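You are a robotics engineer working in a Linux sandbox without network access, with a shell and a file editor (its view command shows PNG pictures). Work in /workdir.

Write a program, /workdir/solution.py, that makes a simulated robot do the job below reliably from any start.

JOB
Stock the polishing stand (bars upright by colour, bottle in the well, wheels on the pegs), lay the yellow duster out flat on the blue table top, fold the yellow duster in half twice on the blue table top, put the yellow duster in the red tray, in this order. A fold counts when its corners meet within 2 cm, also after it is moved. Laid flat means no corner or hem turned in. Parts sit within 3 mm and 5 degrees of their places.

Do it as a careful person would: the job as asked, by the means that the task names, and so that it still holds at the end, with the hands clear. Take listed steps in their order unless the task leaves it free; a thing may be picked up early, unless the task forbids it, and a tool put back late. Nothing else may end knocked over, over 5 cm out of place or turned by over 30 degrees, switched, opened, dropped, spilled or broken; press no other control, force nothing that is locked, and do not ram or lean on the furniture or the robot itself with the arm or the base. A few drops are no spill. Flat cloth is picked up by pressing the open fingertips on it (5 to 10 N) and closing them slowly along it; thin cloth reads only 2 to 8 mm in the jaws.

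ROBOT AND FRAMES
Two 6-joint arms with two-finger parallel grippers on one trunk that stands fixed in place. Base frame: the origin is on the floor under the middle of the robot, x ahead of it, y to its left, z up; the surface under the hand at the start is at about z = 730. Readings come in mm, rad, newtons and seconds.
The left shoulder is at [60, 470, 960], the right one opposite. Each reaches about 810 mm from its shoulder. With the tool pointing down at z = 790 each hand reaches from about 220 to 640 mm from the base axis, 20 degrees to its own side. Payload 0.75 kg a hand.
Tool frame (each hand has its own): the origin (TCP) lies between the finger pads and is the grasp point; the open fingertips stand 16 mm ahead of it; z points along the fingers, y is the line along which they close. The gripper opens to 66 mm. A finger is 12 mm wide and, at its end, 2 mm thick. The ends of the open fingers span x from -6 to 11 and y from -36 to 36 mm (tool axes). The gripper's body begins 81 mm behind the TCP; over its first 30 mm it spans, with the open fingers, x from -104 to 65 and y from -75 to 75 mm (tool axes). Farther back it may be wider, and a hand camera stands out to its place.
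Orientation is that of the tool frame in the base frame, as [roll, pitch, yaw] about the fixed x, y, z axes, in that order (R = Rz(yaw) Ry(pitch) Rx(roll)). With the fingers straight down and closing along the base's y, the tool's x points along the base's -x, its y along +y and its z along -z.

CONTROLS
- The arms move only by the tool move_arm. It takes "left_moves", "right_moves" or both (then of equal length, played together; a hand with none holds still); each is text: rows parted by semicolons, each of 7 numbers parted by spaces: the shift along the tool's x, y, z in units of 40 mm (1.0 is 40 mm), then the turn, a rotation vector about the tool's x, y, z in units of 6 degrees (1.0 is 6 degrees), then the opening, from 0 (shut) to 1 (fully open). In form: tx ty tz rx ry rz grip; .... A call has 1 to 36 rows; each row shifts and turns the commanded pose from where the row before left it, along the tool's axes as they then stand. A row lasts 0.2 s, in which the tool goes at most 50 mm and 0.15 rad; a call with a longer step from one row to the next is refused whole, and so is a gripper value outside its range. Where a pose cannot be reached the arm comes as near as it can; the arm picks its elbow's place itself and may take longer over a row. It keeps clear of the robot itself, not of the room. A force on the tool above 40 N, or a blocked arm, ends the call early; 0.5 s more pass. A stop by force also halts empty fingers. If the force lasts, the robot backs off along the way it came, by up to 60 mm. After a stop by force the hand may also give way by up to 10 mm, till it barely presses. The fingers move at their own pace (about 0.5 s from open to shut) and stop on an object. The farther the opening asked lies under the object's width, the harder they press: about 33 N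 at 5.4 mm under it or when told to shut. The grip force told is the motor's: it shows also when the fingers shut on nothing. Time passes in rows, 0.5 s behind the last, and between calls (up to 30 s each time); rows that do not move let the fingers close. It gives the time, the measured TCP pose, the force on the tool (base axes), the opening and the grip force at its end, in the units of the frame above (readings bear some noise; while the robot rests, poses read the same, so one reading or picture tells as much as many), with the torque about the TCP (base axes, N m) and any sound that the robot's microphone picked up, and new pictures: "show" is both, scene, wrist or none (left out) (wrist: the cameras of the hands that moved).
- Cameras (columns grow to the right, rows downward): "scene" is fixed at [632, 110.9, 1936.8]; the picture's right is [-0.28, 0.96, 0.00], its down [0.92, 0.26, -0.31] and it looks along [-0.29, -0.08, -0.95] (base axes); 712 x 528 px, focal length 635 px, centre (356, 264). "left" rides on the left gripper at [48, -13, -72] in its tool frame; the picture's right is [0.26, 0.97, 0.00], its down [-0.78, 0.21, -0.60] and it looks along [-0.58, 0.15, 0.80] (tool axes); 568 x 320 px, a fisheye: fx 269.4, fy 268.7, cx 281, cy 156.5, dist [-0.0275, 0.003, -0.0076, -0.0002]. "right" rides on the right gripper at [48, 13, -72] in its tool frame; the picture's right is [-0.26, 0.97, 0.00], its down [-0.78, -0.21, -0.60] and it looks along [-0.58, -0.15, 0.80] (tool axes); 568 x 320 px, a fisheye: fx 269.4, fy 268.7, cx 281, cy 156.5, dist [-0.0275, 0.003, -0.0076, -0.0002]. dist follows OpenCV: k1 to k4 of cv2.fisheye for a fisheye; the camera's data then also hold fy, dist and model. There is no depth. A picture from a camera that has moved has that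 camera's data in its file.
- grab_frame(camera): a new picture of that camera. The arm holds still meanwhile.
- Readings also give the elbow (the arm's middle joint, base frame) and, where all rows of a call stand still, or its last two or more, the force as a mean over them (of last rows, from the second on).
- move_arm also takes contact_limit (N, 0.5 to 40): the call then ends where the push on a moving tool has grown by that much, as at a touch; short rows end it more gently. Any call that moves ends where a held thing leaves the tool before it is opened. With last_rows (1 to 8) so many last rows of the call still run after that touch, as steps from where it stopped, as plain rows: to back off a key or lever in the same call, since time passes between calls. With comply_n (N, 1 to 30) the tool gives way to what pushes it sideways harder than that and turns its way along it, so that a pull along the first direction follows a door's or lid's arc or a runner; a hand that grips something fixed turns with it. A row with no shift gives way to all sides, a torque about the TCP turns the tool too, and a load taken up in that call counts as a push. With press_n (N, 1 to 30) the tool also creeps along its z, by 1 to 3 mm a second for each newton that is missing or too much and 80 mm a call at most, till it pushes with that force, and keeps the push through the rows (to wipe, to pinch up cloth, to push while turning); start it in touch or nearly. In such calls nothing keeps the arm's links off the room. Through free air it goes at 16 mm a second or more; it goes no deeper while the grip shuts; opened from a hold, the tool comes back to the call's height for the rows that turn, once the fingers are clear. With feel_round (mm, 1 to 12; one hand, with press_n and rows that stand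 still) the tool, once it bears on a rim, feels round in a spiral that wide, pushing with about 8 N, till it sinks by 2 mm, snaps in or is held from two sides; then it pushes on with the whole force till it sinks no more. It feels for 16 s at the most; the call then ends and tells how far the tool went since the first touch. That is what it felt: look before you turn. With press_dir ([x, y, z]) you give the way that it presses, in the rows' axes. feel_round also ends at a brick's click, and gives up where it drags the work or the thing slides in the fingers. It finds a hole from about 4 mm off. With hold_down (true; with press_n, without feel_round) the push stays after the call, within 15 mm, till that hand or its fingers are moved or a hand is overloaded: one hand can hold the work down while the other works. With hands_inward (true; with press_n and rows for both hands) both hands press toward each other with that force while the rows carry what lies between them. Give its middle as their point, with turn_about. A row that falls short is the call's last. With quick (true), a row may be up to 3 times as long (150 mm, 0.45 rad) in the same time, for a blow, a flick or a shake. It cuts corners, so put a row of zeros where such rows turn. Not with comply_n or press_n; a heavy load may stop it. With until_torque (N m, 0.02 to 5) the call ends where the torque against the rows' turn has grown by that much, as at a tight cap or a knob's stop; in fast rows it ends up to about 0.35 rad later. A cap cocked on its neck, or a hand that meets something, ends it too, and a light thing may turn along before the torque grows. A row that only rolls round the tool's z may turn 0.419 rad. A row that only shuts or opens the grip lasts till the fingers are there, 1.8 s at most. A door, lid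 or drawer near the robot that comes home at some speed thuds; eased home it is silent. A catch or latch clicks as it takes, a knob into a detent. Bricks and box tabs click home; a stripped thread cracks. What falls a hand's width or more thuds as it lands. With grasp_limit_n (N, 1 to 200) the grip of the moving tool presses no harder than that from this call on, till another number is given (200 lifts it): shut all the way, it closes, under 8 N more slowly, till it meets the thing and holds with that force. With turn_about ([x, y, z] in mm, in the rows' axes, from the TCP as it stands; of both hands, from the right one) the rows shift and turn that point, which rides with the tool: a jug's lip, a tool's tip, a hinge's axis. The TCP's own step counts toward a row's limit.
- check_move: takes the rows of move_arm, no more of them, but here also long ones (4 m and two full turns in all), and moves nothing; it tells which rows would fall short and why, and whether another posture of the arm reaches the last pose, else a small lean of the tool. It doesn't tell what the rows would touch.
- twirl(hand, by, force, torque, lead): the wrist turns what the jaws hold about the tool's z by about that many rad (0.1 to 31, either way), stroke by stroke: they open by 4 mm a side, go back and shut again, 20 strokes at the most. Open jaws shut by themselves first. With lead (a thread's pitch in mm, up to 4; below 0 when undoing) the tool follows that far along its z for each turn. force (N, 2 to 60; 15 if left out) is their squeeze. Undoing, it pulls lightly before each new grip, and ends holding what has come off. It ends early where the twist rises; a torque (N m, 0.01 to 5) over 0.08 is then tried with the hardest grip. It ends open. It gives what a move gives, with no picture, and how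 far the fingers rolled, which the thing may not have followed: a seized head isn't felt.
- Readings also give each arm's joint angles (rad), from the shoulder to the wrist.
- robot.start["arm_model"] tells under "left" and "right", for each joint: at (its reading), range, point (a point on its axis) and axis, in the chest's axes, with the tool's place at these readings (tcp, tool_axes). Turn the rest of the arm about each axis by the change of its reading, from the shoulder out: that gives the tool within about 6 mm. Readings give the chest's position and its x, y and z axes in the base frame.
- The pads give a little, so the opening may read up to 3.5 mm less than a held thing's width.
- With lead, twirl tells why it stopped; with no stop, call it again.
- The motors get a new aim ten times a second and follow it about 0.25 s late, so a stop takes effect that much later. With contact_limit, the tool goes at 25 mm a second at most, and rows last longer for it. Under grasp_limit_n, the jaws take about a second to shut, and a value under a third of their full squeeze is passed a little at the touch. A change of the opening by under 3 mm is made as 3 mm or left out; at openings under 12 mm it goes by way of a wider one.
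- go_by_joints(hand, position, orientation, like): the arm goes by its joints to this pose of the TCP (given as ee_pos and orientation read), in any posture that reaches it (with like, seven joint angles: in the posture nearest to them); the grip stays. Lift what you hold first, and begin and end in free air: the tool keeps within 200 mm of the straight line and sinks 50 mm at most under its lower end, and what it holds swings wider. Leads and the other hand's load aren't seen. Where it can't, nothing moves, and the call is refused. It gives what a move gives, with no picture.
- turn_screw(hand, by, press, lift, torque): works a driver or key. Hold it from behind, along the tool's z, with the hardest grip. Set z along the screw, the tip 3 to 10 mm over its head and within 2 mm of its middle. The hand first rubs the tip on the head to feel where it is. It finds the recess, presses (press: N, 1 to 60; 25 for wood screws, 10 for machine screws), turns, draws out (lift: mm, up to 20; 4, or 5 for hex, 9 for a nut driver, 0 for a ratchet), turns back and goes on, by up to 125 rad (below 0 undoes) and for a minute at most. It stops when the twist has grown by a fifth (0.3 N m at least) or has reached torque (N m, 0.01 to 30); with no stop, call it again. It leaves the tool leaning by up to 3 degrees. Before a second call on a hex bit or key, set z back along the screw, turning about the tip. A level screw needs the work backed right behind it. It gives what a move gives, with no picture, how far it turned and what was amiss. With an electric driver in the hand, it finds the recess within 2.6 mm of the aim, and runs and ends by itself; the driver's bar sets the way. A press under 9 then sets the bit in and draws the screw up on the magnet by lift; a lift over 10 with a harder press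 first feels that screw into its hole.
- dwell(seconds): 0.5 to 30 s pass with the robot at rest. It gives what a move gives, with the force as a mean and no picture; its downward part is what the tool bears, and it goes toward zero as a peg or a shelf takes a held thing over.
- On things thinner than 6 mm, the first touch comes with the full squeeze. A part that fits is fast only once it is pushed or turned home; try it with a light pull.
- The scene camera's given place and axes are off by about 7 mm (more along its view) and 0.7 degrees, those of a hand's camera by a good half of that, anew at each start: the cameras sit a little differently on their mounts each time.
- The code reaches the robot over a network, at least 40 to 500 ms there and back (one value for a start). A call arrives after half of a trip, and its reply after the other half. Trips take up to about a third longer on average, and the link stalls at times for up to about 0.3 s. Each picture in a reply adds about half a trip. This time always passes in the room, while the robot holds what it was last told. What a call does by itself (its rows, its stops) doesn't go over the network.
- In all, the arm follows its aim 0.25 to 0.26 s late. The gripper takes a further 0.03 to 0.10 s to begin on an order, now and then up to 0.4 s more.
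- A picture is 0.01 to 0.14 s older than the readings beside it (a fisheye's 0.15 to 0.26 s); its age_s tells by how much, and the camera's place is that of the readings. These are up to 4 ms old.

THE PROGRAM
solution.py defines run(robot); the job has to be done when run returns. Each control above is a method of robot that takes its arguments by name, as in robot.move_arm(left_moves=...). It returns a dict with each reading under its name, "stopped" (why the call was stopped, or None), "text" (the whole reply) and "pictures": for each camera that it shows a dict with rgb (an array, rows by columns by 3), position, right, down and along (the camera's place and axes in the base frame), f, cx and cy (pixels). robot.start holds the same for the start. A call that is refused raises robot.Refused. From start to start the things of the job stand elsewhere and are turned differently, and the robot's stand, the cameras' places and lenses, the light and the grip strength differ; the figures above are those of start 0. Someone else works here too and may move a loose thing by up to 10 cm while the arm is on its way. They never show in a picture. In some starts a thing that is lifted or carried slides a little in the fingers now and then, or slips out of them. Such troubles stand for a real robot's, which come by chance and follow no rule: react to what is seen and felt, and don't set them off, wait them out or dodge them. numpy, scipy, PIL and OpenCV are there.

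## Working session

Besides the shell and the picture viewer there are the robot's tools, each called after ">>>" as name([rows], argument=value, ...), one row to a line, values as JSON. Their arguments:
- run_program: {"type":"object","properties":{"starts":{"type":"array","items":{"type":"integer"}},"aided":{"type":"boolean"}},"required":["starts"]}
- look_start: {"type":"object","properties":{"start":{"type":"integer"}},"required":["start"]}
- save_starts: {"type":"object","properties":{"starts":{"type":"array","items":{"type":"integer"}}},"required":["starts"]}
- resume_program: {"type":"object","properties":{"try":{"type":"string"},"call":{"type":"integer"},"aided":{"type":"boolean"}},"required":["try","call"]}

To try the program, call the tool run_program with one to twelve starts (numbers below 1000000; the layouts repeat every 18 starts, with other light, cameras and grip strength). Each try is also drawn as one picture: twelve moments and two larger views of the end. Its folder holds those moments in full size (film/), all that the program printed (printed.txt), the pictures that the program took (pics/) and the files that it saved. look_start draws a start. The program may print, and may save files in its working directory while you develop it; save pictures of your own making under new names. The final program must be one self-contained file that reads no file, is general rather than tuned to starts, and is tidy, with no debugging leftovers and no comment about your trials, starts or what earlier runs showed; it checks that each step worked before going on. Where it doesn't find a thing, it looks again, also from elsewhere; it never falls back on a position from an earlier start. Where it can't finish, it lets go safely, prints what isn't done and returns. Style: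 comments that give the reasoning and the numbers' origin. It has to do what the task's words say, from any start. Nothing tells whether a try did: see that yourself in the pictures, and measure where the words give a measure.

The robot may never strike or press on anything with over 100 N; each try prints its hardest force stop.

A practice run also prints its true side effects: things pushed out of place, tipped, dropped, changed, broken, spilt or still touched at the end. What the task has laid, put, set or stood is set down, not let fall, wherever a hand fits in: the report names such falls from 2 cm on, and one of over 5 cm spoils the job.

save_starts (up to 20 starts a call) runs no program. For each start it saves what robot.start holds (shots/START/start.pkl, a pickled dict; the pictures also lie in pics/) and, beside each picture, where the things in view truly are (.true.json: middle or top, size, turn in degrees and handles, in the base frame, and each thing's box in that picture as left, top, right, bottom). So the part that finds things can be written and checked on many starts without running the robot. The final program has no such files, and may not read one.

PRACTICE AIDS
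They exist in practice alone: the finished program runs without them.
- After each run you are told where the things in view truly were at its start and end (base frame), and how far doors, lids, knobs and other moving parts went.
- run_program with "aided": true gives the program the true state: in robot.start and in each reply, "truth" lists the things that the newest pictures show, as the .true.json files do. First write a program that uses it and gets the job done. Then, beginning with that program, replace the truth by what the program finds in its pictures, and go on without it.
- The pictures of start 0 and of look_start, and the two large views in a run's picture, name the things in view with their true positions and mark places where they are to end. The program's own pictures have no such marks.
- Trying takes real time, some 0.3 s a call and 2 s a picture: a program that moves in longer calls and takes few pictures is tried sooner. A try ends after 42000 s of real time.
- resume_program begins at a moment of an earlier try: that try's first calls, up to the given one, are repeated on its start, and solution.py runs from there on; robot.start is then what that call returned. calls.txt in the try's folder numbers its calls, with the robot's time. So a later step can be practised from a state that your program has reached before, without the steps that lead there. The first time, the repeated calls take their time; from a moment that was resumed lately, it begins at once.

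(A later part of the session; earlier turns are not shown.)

```bash
cd /workdir; cat src/60_hands.py
```

```text
# ---------------------------------------------------------------- pinching and carrying cloth

PINCH = np.array([TIP_X, 0.0, TIP])     # where the fingertips meet, in the tool frame
SPAN = 36.0                             # the opening with which a pinch begins; from less the cloth slips out
PRESS = 6.0                             # N; with the joints' friction the fingertips then press about 9
CARRY_LEANS = np.arange(-24, 79, 3) * DEG
# What the hand has within the box of its body: a bracket, the fingers' rails and the camera.
HAND_SHAPE = np.vstack([spaced((-104, 0), (-42, 42), (-81, -81)), spaced((-28, 28), (-75, 75), (-81, -81)),
                        spaced((30, 72), (-34, 34), (-70, -70)), spaced((-10, 15), (-50, 50), (-40, -40)), [PINCH]])


class Lost(Exception):
    """A hand did not get the duster, or no longer has it."""


def tips_at(point, heading, lean=0.0, toward=None):
    """A hand with its fingertips at a point. Upright it would have this heading, which is also the direction
    of the ridge in its jaws. It leans along the heading, so that the jaws stay level, or else `toward` another."""
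    toward = heading if toward is None else toward
    R = hand_turn(toward, lean) @ rot_z(toward - heading)
    return Pose(point - R @ PINCH, R)


def tips(arm):
    return arm.pose(PINCH)


def holding(arm):
    return 0.8 < arm.width < 16         # empty jaws read 0, a pinch of the duster 2 and more


def angle_of(way):
    return np.arctan2(way[1], way[0])


def left_of(way):
    return np.array([-way[1], way[0]])


def bearing(arm, point):
    """The heading from the shoulder to a point: leaning this way lengthens the reach most."""
    return angle_of(point[:2] - arm.shoulder[:2])


def heading_of(pose):
    """The heading that a hand has when it is set upright by the shortest turn."""
    axis = np.cross(pose.R[:, 2], -UP)
    return angle_of(-rot(unit(axis) * np.arctan2(norm(axis), -pose.R[2, 2])) @ pose.R[:, 0])


def reaches(arm, point, heading):
    return any(arm.room(tips_at(point, heading, lean, bearing(arm, point))) > 0.02 for lean in CARRY_LEANS)


def hands_gap(a, b):
    """Between two hands at these poses."""
    return norm(a(HAND_SHAPE)[:, None] - b(HAND_SHAPE)).min()


class Pincher(Stocker):

    def carried(self, arm, points, heading=None):
        """Poses that take the fingertips through the points. The hand ends turned to `heading`, or else
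        in line with the arm. It leans in the arm's plane, as little as its reach and the things around allow."""
        first, near, far = heading_of(arm.pose), bearing(arm, tips(arm)), bearing(arm, points[-1])
        yaws = np.linspace(near + wrap(first - near), far + (0.0 if heading is None else wrap(heading - far)),
                           len(points) + 1)[1:]
        lean = np.arctan2(arm.pose.R[:, 2] @ rot_z(near)[:, 0], -arm.pose.R[2, 2])
        askew = rotvec(arm.pose.R @ tips_at(tips(arm), first, lean, near).R.T)      # taken out on the way
        columns, body = self.obstacles(), hand_points(8)
        change = np.abs(CARRY_LEANS - CARRY_LEANS[:, None])
        change += 99 * (change > 7 * DEG)
        totals, options, choices = 9 * np.abs(CARRY_LEANS - lean), [], []
        for k, (point, yaw) in enumerate(zip(points, yaws)):
            rest = Pose(point, rot(askew * max(0.0, 1 - (k + 1) / 12)))
            poses = [rest * tips_at(np.zeros(3), yaw, lean, bearing(arm, point)) for lean in CARRY_LEANS]
            costs = 0.3 * np.abs(CARRY_LEANS) + [100 * max(0.0, 0.05 - arm.room(pose))
                                                 + 0.3 * max(0.0, 15 - columns.clearance(pose(body))) for pose in poses]
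            options.append(poses)
            choices.append((totals + change).argmin(1))
            totals = (totals + change).min(1) + costs
        path, k = [], totals.argmin()
        for poses, choice in zip(options[::-1], choices[::-1]):
            path.insert(0, poses[k])
            k = choice[k]
        gap, room = min(columns.clearance(pose(body)) for pose in path), min(arm.room(pose) for pose in path)
        if gap < 8 or room < 0: note("CARRY TIGHT", arm.name, gap, room)
        return path

    def carry(self, ways, headings=None, speed=22.0):
        """Take the fingertips along {arm: way points}; the hands pass their way points together."""
        ways = {arm: np.array([tips(arm), *points]) for arm, points in ways.items()}
        lengths = np.r_[0, np.cumsum(np.max([norm(np.diff(way, axis=0)) for way in ways.values()], 0) + 1e-3)]
        marks = lengths[-1] * eased(lengths[-1] / speed)
        if self.play({arm: self.carried(arm, np.array([np.interp(marks, lengths, axis) for axis in way.T]).T,
                                        (headings or {}).get(arm)) for arm, way in ways.items()}):
            raise Lost
        self.check_hold(*ways)

    def check_hold(self, *arms):
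        if not all(holding(arm) for arm in arms):
            raise Lost

    def drape(self, ends, way, run, length, headings, last=8.0):
        """Lay down what hangs `length` below the hands, going `run` along `way` to {arm: xy}.

        The lower hem touches down at once and is swept along the table, so that it trails and can't turn
        under. Then the hands come down on the arc on which a chain that drags on the table is just taut.
        The last bit, to the height `last`, is straight down; with None they stop half way down.
        """
        stations = [(20, 0.85 * length)] + [(run - ahead * length - 12, height * length) for ahead, height in
                                            ((0.68, 0.78), (0.46, 0.66), (0.27, 0.47))]
        if last:
            stations += [(run - 0.09 * length - 12, 0.22 * length + 6), (run, last + 16), (run, last)]
        self.carry({arm: [at(end + (step - run) * way, height) for step, height in stations]
                    for arm, end in ends.items()}, headings, 17)
        cloth_truth(self, "laid")

    def pinch_pose(self, arm, spot, along=None, give=0.0, span=SPAN, other=None):
        """The best pose for pinching at a spot, or None. The ridge that the jaws raise is to run within
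        `give` of the direction `along`, if there is one. `other` is where the other hand will be by then."""
        columns, points, point = self.obstacles(), hand_points(span), at(spot, 0)
        other = other or self.other(arm).pose
        ahead, best = bearing(arm, point), (None, -np.inf)
        base = ahead if along is None else angle_of(along)
        for yaw, lean in itertools.product(base + np.arange(0, 360, 10) * DEG, np.arange(-25, 46, 5) * DEG):
            off, miss = abs(wrap(yaw - ahead)), 0.0 if along is None else abs(wrap(yaw - base, np.pi))
            if off > 100 * DEG or miss > give + 1e-6:
                continue
            poses = [tips_at(point, yaw, lean), hovering(tips_at(point, yaw, lean), 75)]
            if min(arm.room(pose) for pose in poses) < 0.02:
                continue
            gap = min(columns.clearance(pose(points)) for pose in poses)
            merit = min(gap, 20) / 20 - 2 * abs(lean) - miss - 0.25 * off
            if gap > 4 and merit > best[1] and min(hands_gap(pose, other) for pose in poses) > 25:
                best = poses[0], merit
        return best[0]

    def pair_poses(self, spots, span=SPAN):
        """Both hands' poses for pinching at {arm: spot}, with a ridge from hand to hand; or None."""
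        ridge = spots[self.left] - spots[self.right]
        right = self.pinch_pose(self.right, spots[self.right], ridge, span=span)
        left = right and self.pinch_pose(self.left, spots[self.left], ridge, span=span, other=right)
        return left and {self.left: left, self.right: right}

    def pinch(self, arm, pose, span=SPAN, shift=(0.0, 0.0)):
        """Press the open fingertips on the table at a pose and close them, going by `shift` meanwhile."""
        if pose is None:
            raise Lost
        self.fly(arm, hovering(pose, 75), opening=span)
        self.go(arm, hovering(pose, 18), speed=15)
        self.play({arm: [pose.raised(9)]})
        self.press(arm, PRESS, 8)
        here = arm.pose
        note("pressed", arm.name, tips(arm), here.p - pose.p, arm.force, "heading", heading_of(pose) / DEG, "lean", np.arccos(min(1, -pose.R[2, 2])) / DEG)
        widths = np.r_[np.linspace(span, 13, int(span / 6) - 1)[1:], 0, 0]       # the jaws take no small steps under 12 mm
        self.play({arm: [here.moved(np.r_[shift, 0] * (1 - width / span)) for width in widths]}, {arm: widths},
                  pressing=True, press_n=PRESS, press_dir=list(arm.aim_R.T @ -UP), grasp_limit_n=200)
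        note("pinched", arm.name, arm.pose.p - pose.p, arm.force, arm.width)
        self.check_hold(arm)

    def let_go(self, *arms):
        self.hold_still({arm: 24.0 for arm in arms}, 2)
        self.play({arm: line(arm.pose, hovering(arm.pose, FLIGHT), 15) for arm in arms})

    def tauten(self):
        """Draw the left hand away from the right till the cloth pulls. Returns how far apart they are."""
        arm = self.left
        for _ in range(3):
            apart = tips(arm) - tips(self.right)
            if self.hold_still({arm: 0}, 10, press_n=4, press_dir=list(arm.aim_R.T @ unit(apart))):
                raise Lost
            note("tauten", norm(apart), norm(tips(arm) - tips(self.right)), arm.force)
            self.check_hold(*self.arms)
            if norm(tips(arm) - tips(self.right)) < norm(apart) + 18:
                break
        return norm(tips(arm) - tips(self.right))
```

```bash
cd /workdir; cat src/70_duster.py
```

```text
# ---------------------------------------------------------------- spreading the duster

X, Y = np.eye(2)
# A hem is pinched with one finger on the bare table, so that no strip is left over that could turn under.
HEM_SPAN, HEM_DEPTH, HEM_END = 32.0, 12.0, 15.0
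HANG = SIDE - 24                        # of the duster below two such pinches
GRAB = 27.0                             # a tip that may be anything is pinched this far in
ASIDE = 80.0                            # along a hem from its corner: then one corner hangs 58 mm lower than the next


class Spreader(Pincher):

    @property
    def bed(self):
        """The middle of the duster's place: between stand and tray, as near as platform and table allow."""
        near = max(PLATFORM_X + 72, self.table.p[0] - TABLE_HALF[0] + 20)
        stand = self.stand(box_points(*STAND_BOX))[:, 1].max()
        # The right arm runs out of reach when the table stands far to the left, so keep to the stand's side.
        return np.array([near + SIDE / 2, min(stand + SIDE / 2 + 34, (stand + self.tray(TRAY)[:, 1].min()) / 2)])

    def duster(self, height=2.0):
        """The duster's outline in a new picture from above."""
        for _ in range(3):
            view = self.look()
            cloth = cloth_in(view, height)
            if cloth:
                self.find_tray(view)
                return cloth
        raise Lost

    def pair(self, middle, apart):
        return {self.left: middle + apart / 2 * Y, self.right: middle - apart / 2 * Y}

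    def facing(self, apart):
        """Headings that keep the ridges in line, if the hands have room for that."""
        turn = np.pi / 2 if apart > 235 else 0.0
        return {self.left: -turn, self.right: turn}

    def hoist(self, middle, apart, height):
        spots = self.pair(middle, apart)
        self.carry({arm: [at((2 * tips(arm)[:2] + spot) / 3, 0.6 * height), at(spot, height)]
                    for arm, spot in spots.items()}, self.facing(apart))

    def corner_pose(self, arm, corner, legs=(0, 1)):
        """A pinch whose ridge runs along one of the corner's hems; along the diagonal it often won't rise."""
        for k in legs:
            leg = corner.legs[k]
            spot = corner.point + 18 * leg + 21 * corner.legs[1 - k] if corner.clean else corner.inside(GRAB)
            pose = self.pinch_pose(arm, spot, leg, 10 * DEG if corner.clean else 30 * DEG)
            if pose:
                return pose
        return None

    def hem_poses(self, cloth, start, end):
        way = unit(end - start)
        spots = [cloth.nearest(point) + HEM_DEPTH * left_of(way) for point in (start + HEM_END * way, end - HEM_END * way)]
        for left, right in (spots, spots[::-1]):
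            poses = unit(left - right)[1] > -0.3 and self.pair_poses({self.left: left, self.right: right}, HEM_SPAN)
            if poses:
                return poses
        return None

    def take_any(self, cloth, tip=None, aside=False):
        """Get the duster into the left hand: at this tip or on its hem, else wherever a hand reaches it."""
        others = sorted(cloth.corners(), key=lambda corner: corner.doubt)
        for arm in self.arms:
            pose = aside and self.pinch_pose(arm, cloth.inside(tip.point, 18, ASIDE))
            for corner in ([tip] if tip else []) + others:
                pose = pose or self.corner_pose(arm, corner)
            pose = pose or self.pinch_pose(arm, cloth.middle)
            if pose:
                self.pinch(arm, pose)
                if arm is self.left:
                    return
                self.carry({arm: [tips(arm) + 380 * UP, at(self.bed - (60, 60), 380), at(self.bed - (60, 60), 15)]})
                break
        raise Lost

    def trail(self):
        """Let the duster hang from the left hand and drag it toward the tray till its lowest point trails flat."""
        x = min(self.bed[0] - 60, self.stand(box_points(*STAND_BOX))[:, 0].min() - 85)
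        y = self.bed[1] + 160
        start = max(y - 480, -230)
        self.carry({self.left: [tips(self.left) + 200 * UP, at((x + 10, y - 200), 400), at((x, start), 400)]})
        cloth_truth(self, "hung!")
        self.carry({self.left: [at((x, start + 25), 335), at((x + 20, y - 200), 250), at((x + 60, y), 120)]})

    def trailing_tip(self):
        """The outline and its tip on the stand's side; None for what doesn't show."""
        cloth = cloth_in(self.look())
        ends = cloth and [corner for corner in cloth.corners() if corner.point[1] < cloth.outline[:, 1].min() + 25]
        return cloth, min(ends, key=lambda corner: corner.doubt) if ends else None

    def take_across(self, cloth):
        """Get a corner into the right hand, and into the left a hem near the opposite corner.

        What hangs lowest is one of the duster's own corners, unless the pinch has caught several
        layers; but then it hangs short.
        """
        tip = min(cloth.corners(), key=lambda corner: corner.doubt, default=None)
        aside = bool(tip) and tip.doubt < 2 and cloth.area > 0.5 * SIDE ** 2
        for _ in range(6):
            self.take_any(cloth, tip, aside)
            self.trail()
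            cloth, tip = self.trailing_tip()
            lag = norm(tip.point - tips(self.left)[:2]) if tip else 0.0
            cloth_truth(self, "trailed")
            note("END", aside, lag, tip and (tip.point, round(tip.angle / DEG), round(float(tip.doubt), 1)))
            long = lag > 215
            if long and tip.clean and (aside or lag < 270):
                pose = self.corner_pose(self.right, tip)
                if pose:
                    return self.pinch(self.right, pose)
            self.release()
            cloth, tip = self.trailing_tip()
            if not cloth:
                break
            aside = long and bool(tip) and tip.clean
        raise Lost

    def sweep_out(self, apart=None):
        """Lift what both hands hold and sweep it forward, so that what hangs lowest trails flat on the
        robot's side. The left hand then lets go. Without `apart` the hands feel how far they can part."""
        start = np.array([self.bed[0] - SIDE / 2 - 10, self.bed[1]])
        self.hoist(start + 15 * X, apart or max(180.0, norm(tips(self.left) - tips(self.right))), HANG + 25)
        apart = apart or self.tauten() - 12
        # The farther apart, the more aslant the duster hangs, and the shorter is its longest flap.
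        length = min(HANG, SIDE ** 2 / (apart + 50) - 20)
        self.carry({arm: [at(spot, length + 5)] for arm, spot in self.pair(start, apart).items()}, self.facing(apart))
        cloth_truth(self, "tent")
        note("apart", apart, length)
        run = 272 + 0.27 * length
        self.drape(self.pair(start + run * X, apart), X, run, length, self.facing(apart), None)
        self.put_down(self.left)
        self.park(self.left)
        return apart

    def open_up(self):
        """The right hand keeps its corner, and the left works its way to one next to that.

        Between the hands the duster hangs like a tent with flaps of unlike length. Swept forward,
        the longer flap's corner trails on the table by itself.
        """
        for _ in range(3):
            apart = self.sweep_out()
            self.check_hold(self.right)
            cloth, held = self.duster(), tips(self.right)[:2]
            cloth_truth(self, "triangle")
            if apart < SIDE - 10 and any(norm(a - b) > SIDE - 30 and a[1] > b[1] + 200 for a, b, _ in cloth.hems()):
                return

            def doubt(corner):
                to_hand = held - corner.point
                return (abs(norm(to_hand) - (SIDE - 45)) / 25 + corner.doubt / 2
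                        + np.arccos(min(1.0, corner.legs[0] @ unit(to_hand))) / (25 * DEG))

            apex = min(cloth.corners(), key=doubt, default=None)
            note("APEX", apex and (apex.point, round(apex.angle / DEG), round(float(apex.doubt), 1), round(norm(held - apex.point)), round(float(doubt(apex)), 1)))
            pose = apex and doubt(apex) < 4.5 and self.corner_pose(self.left, apex)
            nearest = cloth.outline[np.argmin(cloth.outline[:, 0])]
            self.pinch(self.left, pose or self.pinch_pose(self.left, cloth.inside(nearest, 18, ASIDE)))
        self.sweep_out()

    def lay_out(self, apart):
        """Let the duster hang from its near corners and lay it on its place, from the far edge to the near one.

        A pinched corner keeps its side up and its direction in the jaws, so it has to go in front.
        """
        headings, end = self.facing(apart), self.bed - (SIDE / 2 - 18) * X
        run = min(HANG + 80, self.table.p[0] + TABLE_HALF[0] - 46 - end[0])
        while run > HANG + 20 and not all(reaches(arm, at(spot, HANG), headings[arm])
                                          for arm, spot in self.pair(end + run * X, apart).items()):
            run -= 5
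        self.hoist(end + (run - 25) * X, apart, HANG + 30)
        self.carry({arm: [at(spot, HANG + 4)] for arm, spot in self.pair(end + run * X, apart).items()}, headings)
        cloth_truth(self, "sheet")
        note("run", run, apart)
        self.drape(self.pair(end, apart), -X, run, HANG, headings)
        self.let_go(*self.arms)

    def put_down(self, arm):
        """Lower what a hand holds onto the duster's place, clear of stand and tray, and let go."""
        spot, height = np.clip(tips(arm)[:2], self.bed - (100, 80), self.bed + (100, 130)), tips(arm)[2] - TABLE_Z
        try:
            if holding(arm) and height > 32:
                self.carry({arm: [at(spot, max(60, 0.7 * height)), at(spot, 15)]})
        except Lost:
            pass
        self.let_go(arm)

    def release(self):
        """Put down whatever the hands hold, and take them out of the picture."""
        for arm in self.arms:
            if arm.width < 16:
                self.put_down(arm)
            self.park(arm)

    def spread(self, rounds=12):
        """Lay the duster out flat. Returns its outline.

        Only corners that have trailed lie flat for sure. So the duster is swept forward till its near hem
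        has, and by that hem it is laid out. Where no hem shows, or this leads nowhere, it is opened up anew.
        """
        done = ""
        for _ in range(rounds):
            try:
                cloth = self.duster()
                cloth_truth(self, "SPREAD?")
                note("RECT", cloth.frame()[2], cloth.shortfall(cloth.rectangle()), cloth.area ** .5, [round(float(k.doubt), 1) for k in cloth.corners()],
                     [(round(norm(a - b)), w) for a, b, w in cloth.hems()])
                checkpoint(self)
                if cloth.flat():
                    return cloth
                hems = cloth.hems() if cloth.area > 0.52 * SIDE ** 2 else []
                grips = ((self.hem_poses(cloth, a, b), whole and unit(a - b)[1] > 0.7) for a, b, whole in hems)
                poses, near = next((grip for grip in grips if grip[0]), (None, False))
                lay, since = near and not done.endswith("L"), done.split("O")[-1]
                if poses and (lay or not since.endswith("SS") and len(since) < 6):
                    for arm, pose in poses.items():
                        self.pinch(arm, pose, HEM_SPAN)
                    apart = norm(tips(self.left) - tips(self.right)) - 5
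                    done += "L" if lay else "S"
                    (self.lay_out if lay else self.sweep_out)(apart)
                else:
                    done += "O"
                    self.take_across(cloth)
                    self.open_up()
                note("DID", done)
            except Lost:
                note("LOST", done, [l.split(", in ")[1] for l in traceback.format_exc().split("\n") if ", in " in l][1:])
            self.release()
        raise Failed("the duster is not laid out flat")
```

```bash
cd /workdir; cat src/80_fold.py src/45_room.py dev/debug.py dev/exp.py dev/main_f1.py b.sh dev/resume.txt
```

```text
# ---------------------------------------------------------------- folding, and the tray

INSET = 24.0                            # the first fold's line is pinched this far in from the side hems
HALF_HANG = SIDE / 2 - 11               # of the halves below the pinch


class Folder(Spreader):
    """Folds by pinching the fold's own line: lifted there, the halves hang side by side and are laid down as one."""

    def fold_across(self, cloth):
        """The first fold: both hands take the middles of the side hems, and the far half ends on top."""
        middle, ahead, _ = cloth.frame()
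        across = left_of(ahead)
        middle, width = cloth.chord(middle, across)
        spots = {arm: cloth.chord(middle + side * (width / 2 - INSET) * across, ahead)[0] for arm, side in zip(self.arms, (1, -1))}
        note("spots", *spots.values())
        poses = self.pair_poses(spots)
        if not poses:
            raise Lost
        for arm, pose in poses.items():
            self.pinch(arm, pose)
        cloth_truth(self, "pinched!")
        apart = norm(tips(self.left) - tips(self.right))
        end, run, headings = self.bed - (SIDE / 2 - 45) * X, HALF_HANG + 70, self.facing(SIDE)
        self.carry({arm: [tips(arm) + 150 * UP, at(spot - 10 * X, 160), at(spot, HALF_HANG + 8)]
                    for arm, spot in self.pair(end + run * X, apart).items()}, headings, 15)
        cloth_truth(self, "hung!")
        self.drape(self.pair(end, apart), -X, run, HALF_HANG, headings)
        self.let_go(*self.arms)

    def fold_along(self, cloth):
        """The second fold: the left hand takes the strip's middle, and its right half ends on top."""
        arm = self.left
        middle, ahead, _ = cloth.frame()
        across = left_of(ahead)
        spot = cloth.chord(middle + 20 * ahead, across, 35)[0] - 20 * ahead - 3 * across
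        note("spot", spot)
        self.pinch(arm, self.pinch_pose(arm, spot, ahead))
        cloth_truth(self, "pinched!")
        headings, end, run = {arm: 0.0}, np.array([spot[0] + 10, self.bed[1] + 110]), HALF_HANG + 70
        self.carry({arm: [at(spot, 150), at(end - (run - 10) * Y, 160), at(end - run * Y, HALF_HANG + 8)]}, headings, 15)
        cloth_truth(self, "hung!")
        self.drape({arm: end}, Y, run, HALF_HANG, headings, 10)
        self.let_go(arm)

    def into_tray(self, cloth):
        """Take the packet by its folded edge and lay it in the tray.

        A pinch from above would get the top layer only. So one finger pins all the layers and stays,
        while the other comes from the bare table and turns the edge up against it.
        """
        arm, span, inset = self.left, 60.0, 32.0
        middle, ahead, _ = cloth.frame()
        across = left_of(ahead)
        middle, length = cloth.chord(middle, across, 30)
        pose = self.pinch_pose(arm, middle + (length / 2 - inset + span / 2) * across, ahead, span=span)
        self.pinch(arm, pose, span, -0.45 * span * across)
        cloth_truth(self, "pinched!")
        way = self.tray.R[:2, 1]
        headings, end = {arm: self.tray.yaw}, self.tray.p[:2] + 50 * way
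        self.carry({arm: [at(tips(arm)[:2] - 20 * across, 100), at(tips(arm)[:2] - 40 * across, 180),
                          at(end - 150 * way, 180)]}, headings, 15)
        cloth_truth(self, "hung!")
        self.carry({arm: [at(end - step * way, height) for step, height in ((130, 157), (97, 107), (37, 67), (18, 30), (0, 14))]},
                   headings, 15)
        self.let_go(arm)
# ---------------------------------------------------------------- keeping the hand clear

TIP_X = 3.4                             # the middle of the fingertips along the tool's x
FLIGHT = 105.0                          # over the table; the tallest thing, the bottle in its well, is 86


def spaced(*ranges):
    return np.array(list(itertools.product(*(np.linspace(a, b, int((b - a) / 14) + 2) if b > a else [a]
                                             for a, b in ranges))))


# The gripper's body as described, and a box round the camera.
HAND_BODY = np.vstack([spaced((-104, 65), (-75, 75), (-81, -81)), spaced((30, 72), (-34, 34), (-61, -61)),
                       spaced((72, 72), (-34, 34), (-110, -75)), spaced((65, 65), (-75, 75), (-125, -95)),
                       spaced((-104, -104), (-40, 40), (-125, -95)), spaced((45, 45), (-40, 40), (-200, -140))])


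def hand_points(width):
    """Points on the hand in the tool frame. The fingers widen and thicken from their tips on."""
    fingers = [(x, side * (width / 2 + out), TIP - up) for up in range(0, 76, 6) for side in (-1, 1)
               for x in (-1.4 - 0.19 * up, 8.2 + 0.15 * up) for out in (0.0, 2 + 0.6 * up)]
    return np.vstack([fingers, HAND_BODY])


class Columns:
    """Obstacles as upright columns: (pose, half sizes, rounding, top over the table) each."""

    def __init__(self, columns):
        self.middles = np.array([pose.p[:2] for pose, *_ in columns])
        self.turns = np.exp(-1j * np.array([pose.yaw for pose, *_ in columns]))
        self.halves, self.radii, self.tops = (np.array([column[k] for column in columns], float) for k in (1, 2, 3))

    def clearance(self, points):
        local = ((points[:, None, :2] - self.middles) @ (1, 1j)) * self.turns
        dx, dy = np.abs(local.real) - self.halves[:, 0], np.abs(local.imag) - self.halves[:, 1]
        aside = np.hypot(dx.clip(0), dy.clip(0)) + np.maximum(dx, dy).clip(None, 0) - self.radii
        over = points[:, 2:] - TABLE_Z - self.tops
        return (np.hypot(aside.clip(0), over.clip(0)) + np.maximum(aside, over).clip(None, 0)).min()


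class Pilot(Finder):
    """Moves the hands between the things."""

    def obstacles(self, but=None):
        stand = self.stand
        columns = [(on_table(PLATFORM_X - 500, 0), (500, 590), 0, PLATFORM_Z - TABLE_Z),
                   (self.table * Pose((TABLE_HALF[0] + 470, 0, 0)), (500, 2000), 0, 2000),    # the wall's rails
                   (stand * Pose((np.mean(RACK[:2]), np.mean(RACK[2:]), 0)),
                    (np.ptp(RACK[:2]) / 2, np.ptp(RACK[2:]) / 2), 0, RACK_TOP),
                   (stand * Pose((*WELL, 0)), (0, 0), WELL_RADIUS, RACK_TOP)]
        columns += [(stand * Pose((*peg, 0)), (0, 0), 5, PEG_TOP) for peg in PEGS]
        columns += [(self.tray * Pose(R=rot_z(k * np.pi / 2)) * Pose((TRAY_HALF - 3, 0, 0)), (3, TRAY_HALF), 0, TRAY_RIM)
                    for k in range(4)]
        for part in self.loose + self.seated:
            if part is but:
                continue
            top = part.points[:, 2].max() - TABLE_Z
            if part.upright and part.kind != "bar":
                columns.append((part.pose, (0, 0), SHAPES[part.kind][:, 0].max(), top))
            else:
                (x, y), size, angle = cv2.minAreaRect(part.points[:, :2].astype(np.float32))
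                columns.append((on_table(x, y, angle * DEG), np.divide(size, 2), 0, top))
        return Columns(columns)

    def fly(self, arm, goal, load=np.zeros((0, 3)), opening=None, but=None):
        """Swing to a goal, by the lowest arc that keeps the hand and its load (tool frame) clear."""
        columns, here = self.obstacles(but), arm.pose
        points = np.vstack([hand_points(max(arm.width, opening or 0)), load])
        enough = min(15.0, columns.clearance(here(points)) - 3, columns.clearance(goal(points)) - 3)
        ways = []
        for height in (0, FLIGHT + 10, FLIGHT + 50, FLIGHT + 100):
            a, b = (pose.raised(max(0.0, TABLE_Z + height - pose(points)[:, 2].min())) for pose in (here, goal))
            path = (line(here, a) if a.p[2] > here.p[2] else []) + arm.swing(b, a)
            path += line(b, goal) if b.p[2] > goal.p[2] else []
            ways.append((min(columns.clearance(pose(points)) for pose in path), path))
            if ways[-1][0] > enough:
                break
        return self.play({arm: max(ways, key=lambda way: way[0])[1]}, None if opening is None else {arm: opening})
import pickle, time, traceback
np.set_printoptions(suppress=True, precision=1, linewidth=220)
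_OUT = open('out.txt', 'w')
_STATE = {'n': 0, 't': 0, 'log': [], 'w0': time.time()}
def note(*words):
    print('[%d %.0fs %.0fw]' % (_STATE['n'], _STATE['t'], time.time() - _STATE['w0']), *[('%.2f' % w if isinstance(w, float) else w) for w in words], file=_OUT, flush=True)
class Spy:
    def __init__(s, robot): s.r = robot; s.start = robot.start; s.Refused = robot.Refused; s.truth = robot.start.get('truth')
    def __getattr__(s, name):
        def call(**k):
            r = getattr(s.r, name)(**k); _STATE['n'] += 1; _STATE['t'] = r.get('time', _STATE['t'])
            if r.get('truth'): s.truth = r['truth']
            s.last = r
            if r.get('stopped'): note('STOP', r['stopped'][:70])
            ex = [l for l in r['text'].split('\n') if not l.startswith(('time', 'left_', 'right_', 'chest', 'left joints', 'right joints', 'taken', 'stopped'))]
            if ex: note('TEXT', ' / '.join(ex)[:200])
            return r
        return call
_look = World.look
def _spy_look(self, arm=None):
    v = _look(self, arm)
    d = dict(rgb=v.rgb.astype(np.uint8), lens=v.lens.__dict__, p=v.pose.p, R=v.pose.R, clear=np.packbits(v.clear), ref=v.reference, name=arm.name if arm else 'scene',
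             truth=getattr(self.robot, 'truth', None), hands={a.name: (a.pose.p, a.pose.R, a.width) for a in self.arms}, given={k: self.given[k] + self.errors[k] for k in ('stand', 'table') if k in self.given})
    pickle.dump(d, open('v%03d.pkl' % _STATE['n'], 'wb'))
    v.number = _STATE['n']
    return v
World.look = _spy_look
def save_world(w, f='world.pkl'):
    pickle.dump(dict(errors=w.errors, given={k: (v.p, v.R) if isinstance(v, Pose) else v for k, v in w.given.items()}, refs=w.references), open(f, 'wb'))
class _P(pickle.Pickler):
    def persistent_id(s, o):
        if isinstance(o, Pose): return ('Pose', o.p, o.R)
        if isinstance(o, Part): return ('Part', o.colour, o.pose.p, o.pose.R)
        if isinstance(o, Arm): return ('Arm', o.name)
        if isinstance(o, (View, Matches, Spy)): return ('none',)
        return None
def checkpoint(w, tag=''):
    note('CHECKPOINT', tag)
    d = {k: v for k, v in w.__dict__.items() if k not in ('robot', 'sightings', 'left', 'right', 'arms')}
    _P(open('ck%03d.pkl' % _STATE['n'], 'wb')).dump(dict(w=d, arms={a.name: a.__dict__ for a in w.arms}, n=_STATE['n'], truth=w.robot.truth))
def restore(cls, robot, path):
    w = cls.__new__(cls); w.robot = Spy(robot); w.left = Arm.__new__(Arm); w.right = Arm.__new__(Arm); w.arms = (w.left, w.right); w.sightings = []
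    class U(pickle.Unpickler):
        def persistent_load(s, i): return Pose(i[1], i[2]) if i[0] == 'Pose' else getattr(w, i[1]) if i[0] == 'Arm' else Part(i[1], Pose(i[2], i[3])) if i[0] == 'Part' else None
    d = U(open(path, 'rb')).load(); w.__dict__.update(d['w'])
    for k, v in d['arms'].items(): getattr(w, k).__dict__.update(v)
    _STATE['n'] = d['n']
    if not w.robot.truth: w.robot.truth = d['truth']
    return w
def resumed(robot):
    """The checkpoint, of those named in dev/resume.txt, that fits the state in which this run begins."""
    if robot.start['time'] < 0.5: return None
    class U(pickle.Unpickler):
        def persistent_load(s, i): return i
    def miss(path):
        d = U(open(path, 'rb')).load()
        return sum(norm(d['arms'][n]['read_pose'][1] - robot.start[n + '_ee_pos']) for n in ('left', 'right'))
    paths = ['/workdir/runs/' + l.strip() for l in open('/workdir/dev/resume.txt') if l.strip()]
    best = min(paths, key=miss); note('resumed', best, miss(best))
    return best
def true(w, name): return [t for t in (w.robot.truth or []) if t['name'] == name]
def cloth_truth(w, tag=''):
    if tag in ('tent', 'sheet', 'laid') or tag.endswith('!'): w.look()
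    t = true(w, 'yellow duster')
    if not t: note(tag, 'no cloth truth'); return None
    c = np.array(t[0]['own_corners']); c[:, 2] -= 730
    note(tag, 'CLOTH', c.astype(int).tolist(), 'sides', np.round(norm(c - np.roll(c, -1, 0))).astype(int).tolist(), 'top', t[0]['top_z'] - 730, 'open', t[0].get('lies_open'))
    return c
def lay(w, arms, y, apart, x0, x1, L, headings=None, speed=18, z1=8):
    """hands hang at x0, sweep, end at x1"""
    d = np.sign(x1 - x0); run = abs(x1 - x0); sweep = run - L + 25
    st = [(8, L + 12), (sweep, L - 35), (sweep + 0.62 * (run - sweep), 0.5 * L), (run - 18, 25), (run, z1)]
    w.carry({arm: [at((x0 + d * s, y + side * apart / 2), h) for s, h in st] for arm, side in arms}, speed=speed, headings=headings)
def iron(w, outs, span=36):
    for arm, out in outs.items():
        w.press(arm, 3, tips(arm)[2] - TABLE_Z - 3)
        here = arm.pose; widths = np.array([13., 20, 27, 34, 40])
        w.play({arm: [here.moved(np.r_[out * k / 2, 0]) for k in widths]}, {arm: widths}, pressing=True, press_n=3, press_dir=list(arm.aim_R.T @ -UP))
        w.go(arm, hovering(arm.pose, FLIGHT), speed=15)
def report(w, tag):
    cloth = w.duster(); c = cloth_truth(w, tag); r = cloth.rectangle()
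    note('RECT', np.round(r).tolist(), sides_of(r), cloth.shortfall(r), cloth.area ** .5); checkpoint(w)
    return cloth, c
def near_pair(c):
    k = min(range(4), key=lambda k: c[k, 0] + c[k - 1, 0]); a, b = c[k, :2], c[k - 1, :2]
    a, b = (a, b) if a[1] > b[1] else (b, a); u = unit(a - b); n = np.array([u[1], -u[0]])
    return (a, unit(n - u)), (b, unit(n + u))
def gaps(c):
    return {(i, j): round(norm((c[i] - c[j])[:2])) for i in range(4) for j in range(i) if norm(c[i] - c[j]) < 90}
def quad(cloth):
    """near-right, near-left, far-left, far-right"""
    r = cloth.rectangle(); pts = [k.point for k in cloth.corners()]
    out = []
    for p in r:
        q = min(pts, key=lambda q: norm(q - p)) if pts else p
        out.append(q if norm(q - p) < 15 else p)
    m = r.mean(0)
    return np.array(sorted(out, key=lambda p: np.arctan2(*(p - m)[::-1]) % (2 * np.pi)))[[2, 1, 0, 3]]
def peek(w, arm, spot, yaw, lean=0., lowest=90):
    pose = w.viewpoint(arm, at(spot, 0), yaw * DEG, lean * DEG, lowest)
    if pose: w.fly(arm, pose, opening=66); return w.look(arm)
def run(robot):
    path = resumed(robot)
    w = restore(Folder, robot, path) if path else Folder(Spy(robot))
    try:
        if not path:
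            w.calibrate(); w.stock(); note('STOCKED'); checkpoint(w)
        note('bed', w.bed)
        cloth = w.spread(7); note('FLAT')
        for step in (w.fold_across, w.fold_along, w.into_tray):
            step(cloth); w.release()
            cloth, c = report(w, step.__name__); note('GAPS', gaps(c), cloth.frame())
            if step != w.into_tray:
                m, ahead, size = cloth.frame()
                for sy in (1, -1): peek(w, w.left, m + size[0] / 2 * ahead + sy * size[1] / 2 * left_of(ahead), -30, 0)
                w.park()
    except Exception:
        note(traceback.format_exc())
#!/bin/sh
cat dev/exp.py dev/$1.py > /tmp/main.py && python3 build.py /tmp/main.py
013_start0/ck199.pkl
013_start1/ck179.pkl
013_start3/ck207.pkl
013_start7/ck196.pkl
016_start0/ck229.pkl
019_start4/ck218.pkl
020_start4/ck240.pkl
021_start4/ck274.pkl
021_start4/ck260.pkl
```

```bash
cd /workdir; cat src/30_world.py
```

```text
# ---------------------------------------------------------------- the fixed things and calibration

# The stand in its own frame (middle of the plate, on the table), measured in close pictures of it.
PLATE_HALF, PLATE_TOP, RACK_TOP, PEG_TOP = (62.0, 130.0), 8.0, 26.5, 38.0
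STAND_BOX = (-62.0, 62.0, -130.0, 130.0, 0.0, RACK_TOP)
RACK = (11.3, 62.3, -70.5, 130.4)
POCKETS = [(36.7, 28.0 + 60.1 * k) for k in (-1, 0, 1)]
TAG_X, TAG_HALF = (13.7, 21.4), 17.0
WELL, WELL_RADIUS = (35.0, -100.0), 23.0
PEGS = [(-25.0, 85.2 * k) for k in (1, 0, -1)]
BAR_COLOURS = ("blue", "green", "brown")


def stand_edges():
    (x, y), z = PLATE_HALF, PLATE_TOP
    edges = [edge_line((-x, -y, z), (-x, y, z), (1, 0, 0), RED),
             edge_line((-x, -y, z), (10, -y, z), (0, 1, 0), RED),
             edge_line((-x, y, z), (5, y, z), (0, -1, 0), RED),
             edge_box(*RACK, RACK_TOP, RED, 1),
             edge_ring((*WELL, RACK_TOP - 0.6), WELL_RADIUS, RED, 1),
             edge_ring((WELL[0] - 0.2, WELL[1], RACK_TOP - 0.6), 16.8, RED, -1)]
    for px, py in POCKETS:
        edges.append(edge_box(*TAG_X, py - TAG_HALF, py + TAG_HALF, RACK_TOP, (0.5, 0.2, 0.3), -1, 2.5))
        # The far wall's chamfer is bright, so that edge shows 1.6 mm short of the opening's.
        edges.append(edge_box(px - 12.6, px + 10.7, py - 19.0, py + 19.0, RACK_TOP, GREEN, -1))
    return np.vstack(edges)


def table_edges():
    """The near edge and both ends of the blue top; the far edge lies in the wall's shade."""
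    x, y = TABLE_HALF - 0.7             # the rim is a little rounded
    return np.vstack([edge_line((-x, -y, 0), (-x, y, 0), (1, 0, 0), BLUISH, 10),
                      edge_line((-x, -y, 0), (x, -y, 0), (0, 1, 0), BLUE, 10),
                      edge_line((-x, y, 0), (x, y, 0), (0, -1, 0), BLUE, 10)])


def fingertip_edges(width):
    """The outline of both fingertips as the hand camera sees it, in the tool frame."""
    edges = []
    for side in (-1, 1):
        near, far = np.array([8.2, side * width / 2, TIP]), np.array([-1.4, side * width / 2, TIP])
        edges += [edge_line(near, far, (0, -side, 0), LIGHT, 0.8),
                  edge_line(near + (0, side * 0.5, 0), near + (1.4, side * 9.0, -14), (0, 0, 1), LIGHT, 1.2),
                  edge_line(far, far + (-2.1, 0, -14), (0, -side, 0), LIGHT, 1.2)]
    return np.vstack(edges)


STAND_EDGES, TABLE_EDGES = stand_edges(), table_edges()


def finger_bodies(width):
    """Corner points of two convex bodies that hold the fingers, in the tool frame."""
    return [np.array([(x, side * (width / 2 + y), z) for z, xs, ys in
                      ((TIP, (-2, 9), (0, 2)), (-35, (-11, 16), (0, 36)), (-62, (-16, 24), (0, 46)))
                      for x in xs for y in ys]) for side in (-1, 1)]


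def box_points(x0, x1, y0, y1, z0, z1):
    return np.array(list(itertools.product((x0, x1), (y0, y1), (z0, z1))), float)


def arm_bodies(arm):
    """Corner points of convex bodies that hold an arm, in the base frame."""
    elbow, wrist = arm.joints_at(arm.q)
    cube, pose = box_points(-55, 55, -55, 55, -55, 55), arm.pose
    return [np.vstack([cube + arm.shoulder, cube + elbow]), np.vstack([cube + elbow, cube + wrist]),
            pose(box_points(-115, 70, -80, 80, -200, -60)), *(pose(body) for body in finger_bodies(arm.width))]


class World(Mover):
    """The robot with what its cameras have learnt about its own errors and the fixed things.

    The joints' readings are off by a constant angle each, and every camera sits a little off its
    given place. All of these are fitted together to the edges of the stand and of the table.
    """

    # How far each unknown may be expected to be off: a little over what the robot's description gives.
    SPREAD = {"scene": [6.0, 6.0, 12.0] + [0.7 * DEG] * 3, "stand": [50.0, 50.0, 0.2], "table": [50.0, 50.0, 0.2]}
    for hand in ("left", "right"):
        SPREAD[hand] = [0.7 * DEG] * 3 + [3 * DEG] * 3
        SPREAD[hand + " mount"] = [4.0, 4.0, 6.0] + [0.3 * DEG] * 3

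    def __init__(self, robot):
        super().__init__(robot)
        self.errors = {name: np.zeros(len(spread)) for name, spread in self.SPREAD.items()}
        pictures = robot.start["pictures"]
        self.given = {"scene": given_pose(pictures["scene"])}
        for arm in self.arms:
            self.given[arm.name] = arm.read_pose.inv() * given_pose(pictures[arm.name])
        self.sightings, self.references = [], {}
        self.tag_votes = np.zeros((len(POCKETS), len(BAR_COLOURS)))

    def mount(self, arm, errors=None):
        """The hand camera in the tool frame."""
        error = (errors or self.errors)[arm.name + " mount"]
        return self.given[arm.name].moved(error[:3], error[3:])

    def camera_pose(self, arm, read_q, errors):
        if arm is None:
            return self.given["scene"].moved(errors["scene"][:3], errors["scene"][3:])
        return arm.forward(read_q + errors[arm.name]) * self.mount(arm, errors)

    def thing_pose(self, name, errors=None):
        return on_table(*(self.given[name] + (errors or self.errors)[name]))

    @property
    def stand(self):
        return self.thing_pose("stand")

    @property
    def table(self):
        return self.thing_pose("table")

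    def look(self, arm=None):
        """A new picture from an arm's camera, or from the scene camera."""
        name = arm.name if arm else "scene"
        picture = self.robot.grab_frame(camera=name)["pictures"][name]
        read_q = arm.read_q if arm else None
        view = View(picture, self.camera_pose(arm, read_q, self.errors))
        view.arm, view.read_q = arm, read_q
        if arm:
            rows, columns = np.indices(view.clear.shape)
            view.clear = np.hypot(columns - view.lens.centre[0], rows - view.lens.centre[1]) < 265   # the lens's rim
            for body in finger_bodies(arm.width):
                view.cover(arm.pose(body), 3)
        else:
            for body in arm_bodies(self.left) + arm_bodies(self.right):
                view.cover(body, 0)
            view.cover(box_points(-240, PLATFORM_X, -590, 590, PLATFORM_Z - 60, PLATFORM_Z), 0)
        if name not in self.references:
            self.references[name] = view.table_chroma(self.over_table(view.spots(), -10))
        view.reference = self.references[name]
        return view

    def over_table(self, points, margin=0.0):
        """Which points lie over the blue top, widened by `margin`; till that is found, right ahead."""
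        if "table" not in self.given:
            return (np.abs(points[..., :2] - (450, 100)) < (200, 400)).all(-1)
        return (np.abs(self.table.inv()(points)[..., :2]) < TABLE_HALF + margin).all(-1)

    def seen_from(self, view, thing, errors=None):
        """The camera's pose in a thing's frame."""
        errors = errors or self.errors
        if thing == "fingers":
            return self.mount(view.arm, errors)
        return self.thing_pose(thing, errors).inv() * self.camera_pose(view.arm, view.read_q, errors)

    def adjust(self, scale=0.6):
        """Fit all errors to all sightings."""
        names = list(self.SPREAD)
        spread = np.concatenate([self.SPREAD[name] for name in names])
        cuts = np.cumsum([len(self.SPREAD[name]) for name in names])[:-1]

        def residuals(x):
            errors = dict(zip(names, np.split(x, cuts)))
            # Neighbouring samples share their errors, so each counts for less than its own 0.3 px.
            return np.concatenate([x / spread] + [
                softened(matches.misses(self.seen_from(matches.view, thing, errors)), scale) * 0.7
                for thing, matches in self.sightings])

        x = least_squares(residuals, np.concatenate([self.errors[name] for name in names]),
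                          x_scale=spread, max_nfev=12).x
        self.errors = dict(zip(names, np.split(x, cuts)))
        for arm in self.arms:
            arm.offset = self.errors[arm.name]

    def sight_stand(self, view, search):
        """Match the stand's edges, from a camera whose direction may be `search` off. True if found."""
        guess = self.seen_from(view, "stand")
        steps = np.arange(-search, search + 1e-6, 0.8 * DEG) if search else [0.0]
        rolls = (-3 * DEG, 0.0, 3 * DEG) if search else [0.0]
        trials = [guess * Pose(R=rot(turn)) for turn in itertools.product(steps, steps, rolls)]
        trials.sort(key=lambda pose: -edge_score(view, pose, STAND_EDGES[::2]))
        fits = []
        for trial in trials[:4]:
            x, hits, sought = fit_edges(view, STAND_EDGES, lambda x: trial.moved(x[:3], x[3:]),
                                        [10.0] * 3 + [0.05] * 3, (6, 4, 3, 2))
            fits.append((hits, sought, trial.moved(x[:3], x[3:])))
        hits, sought, pose = max(fits, key=lambda fit: fit[0])
        note("stand seen", view.arm.name, hits, sought)
        if hits < max(50, 0.5 * sought):
            return False
        self.sightings.append(("stand", Matches(view, pose, STAND_EDGES, 2)))
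        for k, (_, y) in enumerate(POCKETS):
            pixels = view.project([(np.mean(TAG_X), y + dy, RACK_TOP) for dy in range(-12, 13, 4)], pose)
            columns, rows = np.rint(pixels[view.shows(pixels)]).astype(int).T
            self.tag_votes[k] += [view.painted(colour)[rows, columns].sum() for colour in BAR_COLOURS]
        return True

    def sight_fingers(self, views):
        """Match the fingertips' outline, which ties the camera's mount to the jaws.

        In the mean of several pictures the dark fingers stay sharp and all else blurs to grey.
        """
        arm = views[0].arm
        mean = View(dict(views[0].picture, rgb=np.mean([view.rgb for view in views], 0)), views[0].pose)
        mean.arm = arm
        edges, guess = fingertip_edges(arm.width), self.given[arm.name]
        trials = [guess.moved(shift) for shift in itertools.product(range(-10, 11), range(-8, 9), range(-12, 13, 4))]
        trial = max(trials, key=lambda pose: edge_score(mean, pose, edges[::2]))
        x, hits, sought = fit_edges(mean, edges, trial.moved, [3.0] * 3, (6, 4, 3, 2))
        note("fingers seen", arm.name, hits, sought, trial.moved(x).p - guess.p)
        if hits > 0.5 * sought:
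            self.sightings += 2 * [("fingers", Matches(mean, trial.moved(x), edges, 2))]

    def sight_table(self, view, reach):
        matches = Matches(view, self.seen_from(view, "table"), TABLE_EDGES, reach)
        self.sightings.append(("table", matches))

    def park(self, *arms):
        """Beside the shoulders the hands hide nothing of the table from above."""
        paths = {}
        for arm in arms or self.arms:
            outward = np.sign(arm.shoulder[1])
            goal = Pose(arm.shoulder + (215, outward * 170, 10), hand_turn(outward * 20 * DEG))
            if norm(arm.pose.p - goal.p) > 40:
                paths[arm] = arm.swing(goal)
        if paths:
            self.play(paths)

    def find_table_and_stand(self, view):
        """First places of both in the scene camera's picture. True if they are found."""
        def best_of(edges, trials, blur):
            return max(trials, key=lambda t: edge_score(view, on_table(*t).inv() * view.pose, edges, blur))

        blue = blobs((norm(view.chroma - view.reference) < 0.09) & view.clear, 5000)
        if not blue:
            return False
        spots = view.lift(mask_pixels(grown(blue[0], -2)), 0)[:, :2]
        middle = np.percentile(spots, (1, 99), axis=0).mean(0)
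        trials = itertools.product(middle[0] + np.arange(-60, 61, 10), middle[1] + np.arange(-100, 101, 10),
                                   np.arange(-8, 9, 2) * DEG)
        self.given["table"] = np.array(best_of(TABLE_EDGES[::2], trials, 3.0))

        grey = blobs(grown(grown(view.painted("grey") & self.over_table(view.spots(), -15), -2), 2), 1500)
        if not grey:
            return False
        middle = np.median(view.lift(mask_pixels(grey[0]), 12), 0)
        trials = itertools.product(middle[0] + np.arange(-18, 19, 6), middle[1] + np.arange(-18, 19, 6),
                                   np.arange(-180, 180, 4) * DEG)
        self.given["stand"] = np.array(best_of(STAND_EDGES[::3], trials, 2.0))
        for reach in (6, 4, 2, 2):
            self.sightings = [("stand", Matches(view, self.seen_from(view, "stand"), STAND_EDGES, reach))]
            self.sight_table(view, 2 * reach)
            self.adjust(reach / 4)
        matches = self.sightings[0][1]
        note("scene stand", matches.hits(self.seen_from(view, "stand")), matches.sought, self.stand.p, self.table.p)
        return matches.hits(self.seen_from(view, "stand")) > 0.45 * matches.sought

    def viewpoint(self, arm, target, yaw, lean, lowest=150.0):
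        """The nearest pose in reach whose camera has `target` in the free part of its picture."""
        R = hand_turn(yaw, lean)
        sight = R @ unit(np.array([-0.4, -0.08 * np.sign(self.given[arm.name].p[1]), 0.92]))
        for distance in range(150, 560, 20):
            pose = Pose(target - distance * sight - R @ self.given[arm.name].p, R)
            if (pose.p[2] > TABLE_Z + lowest and arm.room(pose) > 0.03 and pose.p[0] > PLATFORM_X + 60
                    and pose.p[0] < self.table.p[0] + TABLE_HALF[0] - 150):
                return pose
        return None

    def calibrate(self):
        self.park()
        if not any(self.find_table_and_stand(self.look()) for _ in range(3)):
            raise Failed("the stand and the table were not found")
        # Views of the stand that differ in heading and lean separate the joints' errors;
        # views along the table's edges carry the fit into the rest of the left arm's work space.
        plans = {self.right: [(0, 0), (50, 10), (-45, 0), (80, 25), (10, -20), (25, 30)],
                 self.left: [(-55, 20), (-85, 30), (-30, 35), (-110, 20), (-65, 40)]}
        for arm, turns in plans.items():
            views, seen = [], 0
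            for yaw, lean in turns:
                pose = self.viewpoint(arm, self.stand.p, yaw * DEG, lean * DEG)
                if pose is None or seen == 4:
                    continue
                self.play({arm: arm.swing(pose)})
                views.append(self.look(arm))
                if self.sight_stand(views[-1], 2.4 * DEG if seen else 8.8 * DEG):
                    seen += 1
                    self.adjust()
            if not seen:
                raise Failed("the %s hand's camera did not find the stand" % arm.name)
            for spot, yaw in (((-170, -50), -130), ((-150, 330), 70)) if arm is self.left else (((-170, -250), 120),):
                pose = self.viewpoint(arm, self.table((*spot, 0)), yaw * DEG, 0.0)
                if pose is not None:
                    self.play({arm: arm.swing(pose)})
                    views.append(self.look(arm))
            self.park(arm)
            self.sight_fingers(views)
            earlier = list(self.sightings)
            for reach in (8, 4, 2):
                self.sightings = list(earlier)
                for view in views:
                    self.sight_table(view, reach)
                self.adjust(max(0.6, reach / 4))


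def note(*words):
    pass


cloth_truth = checkpoint = note
```

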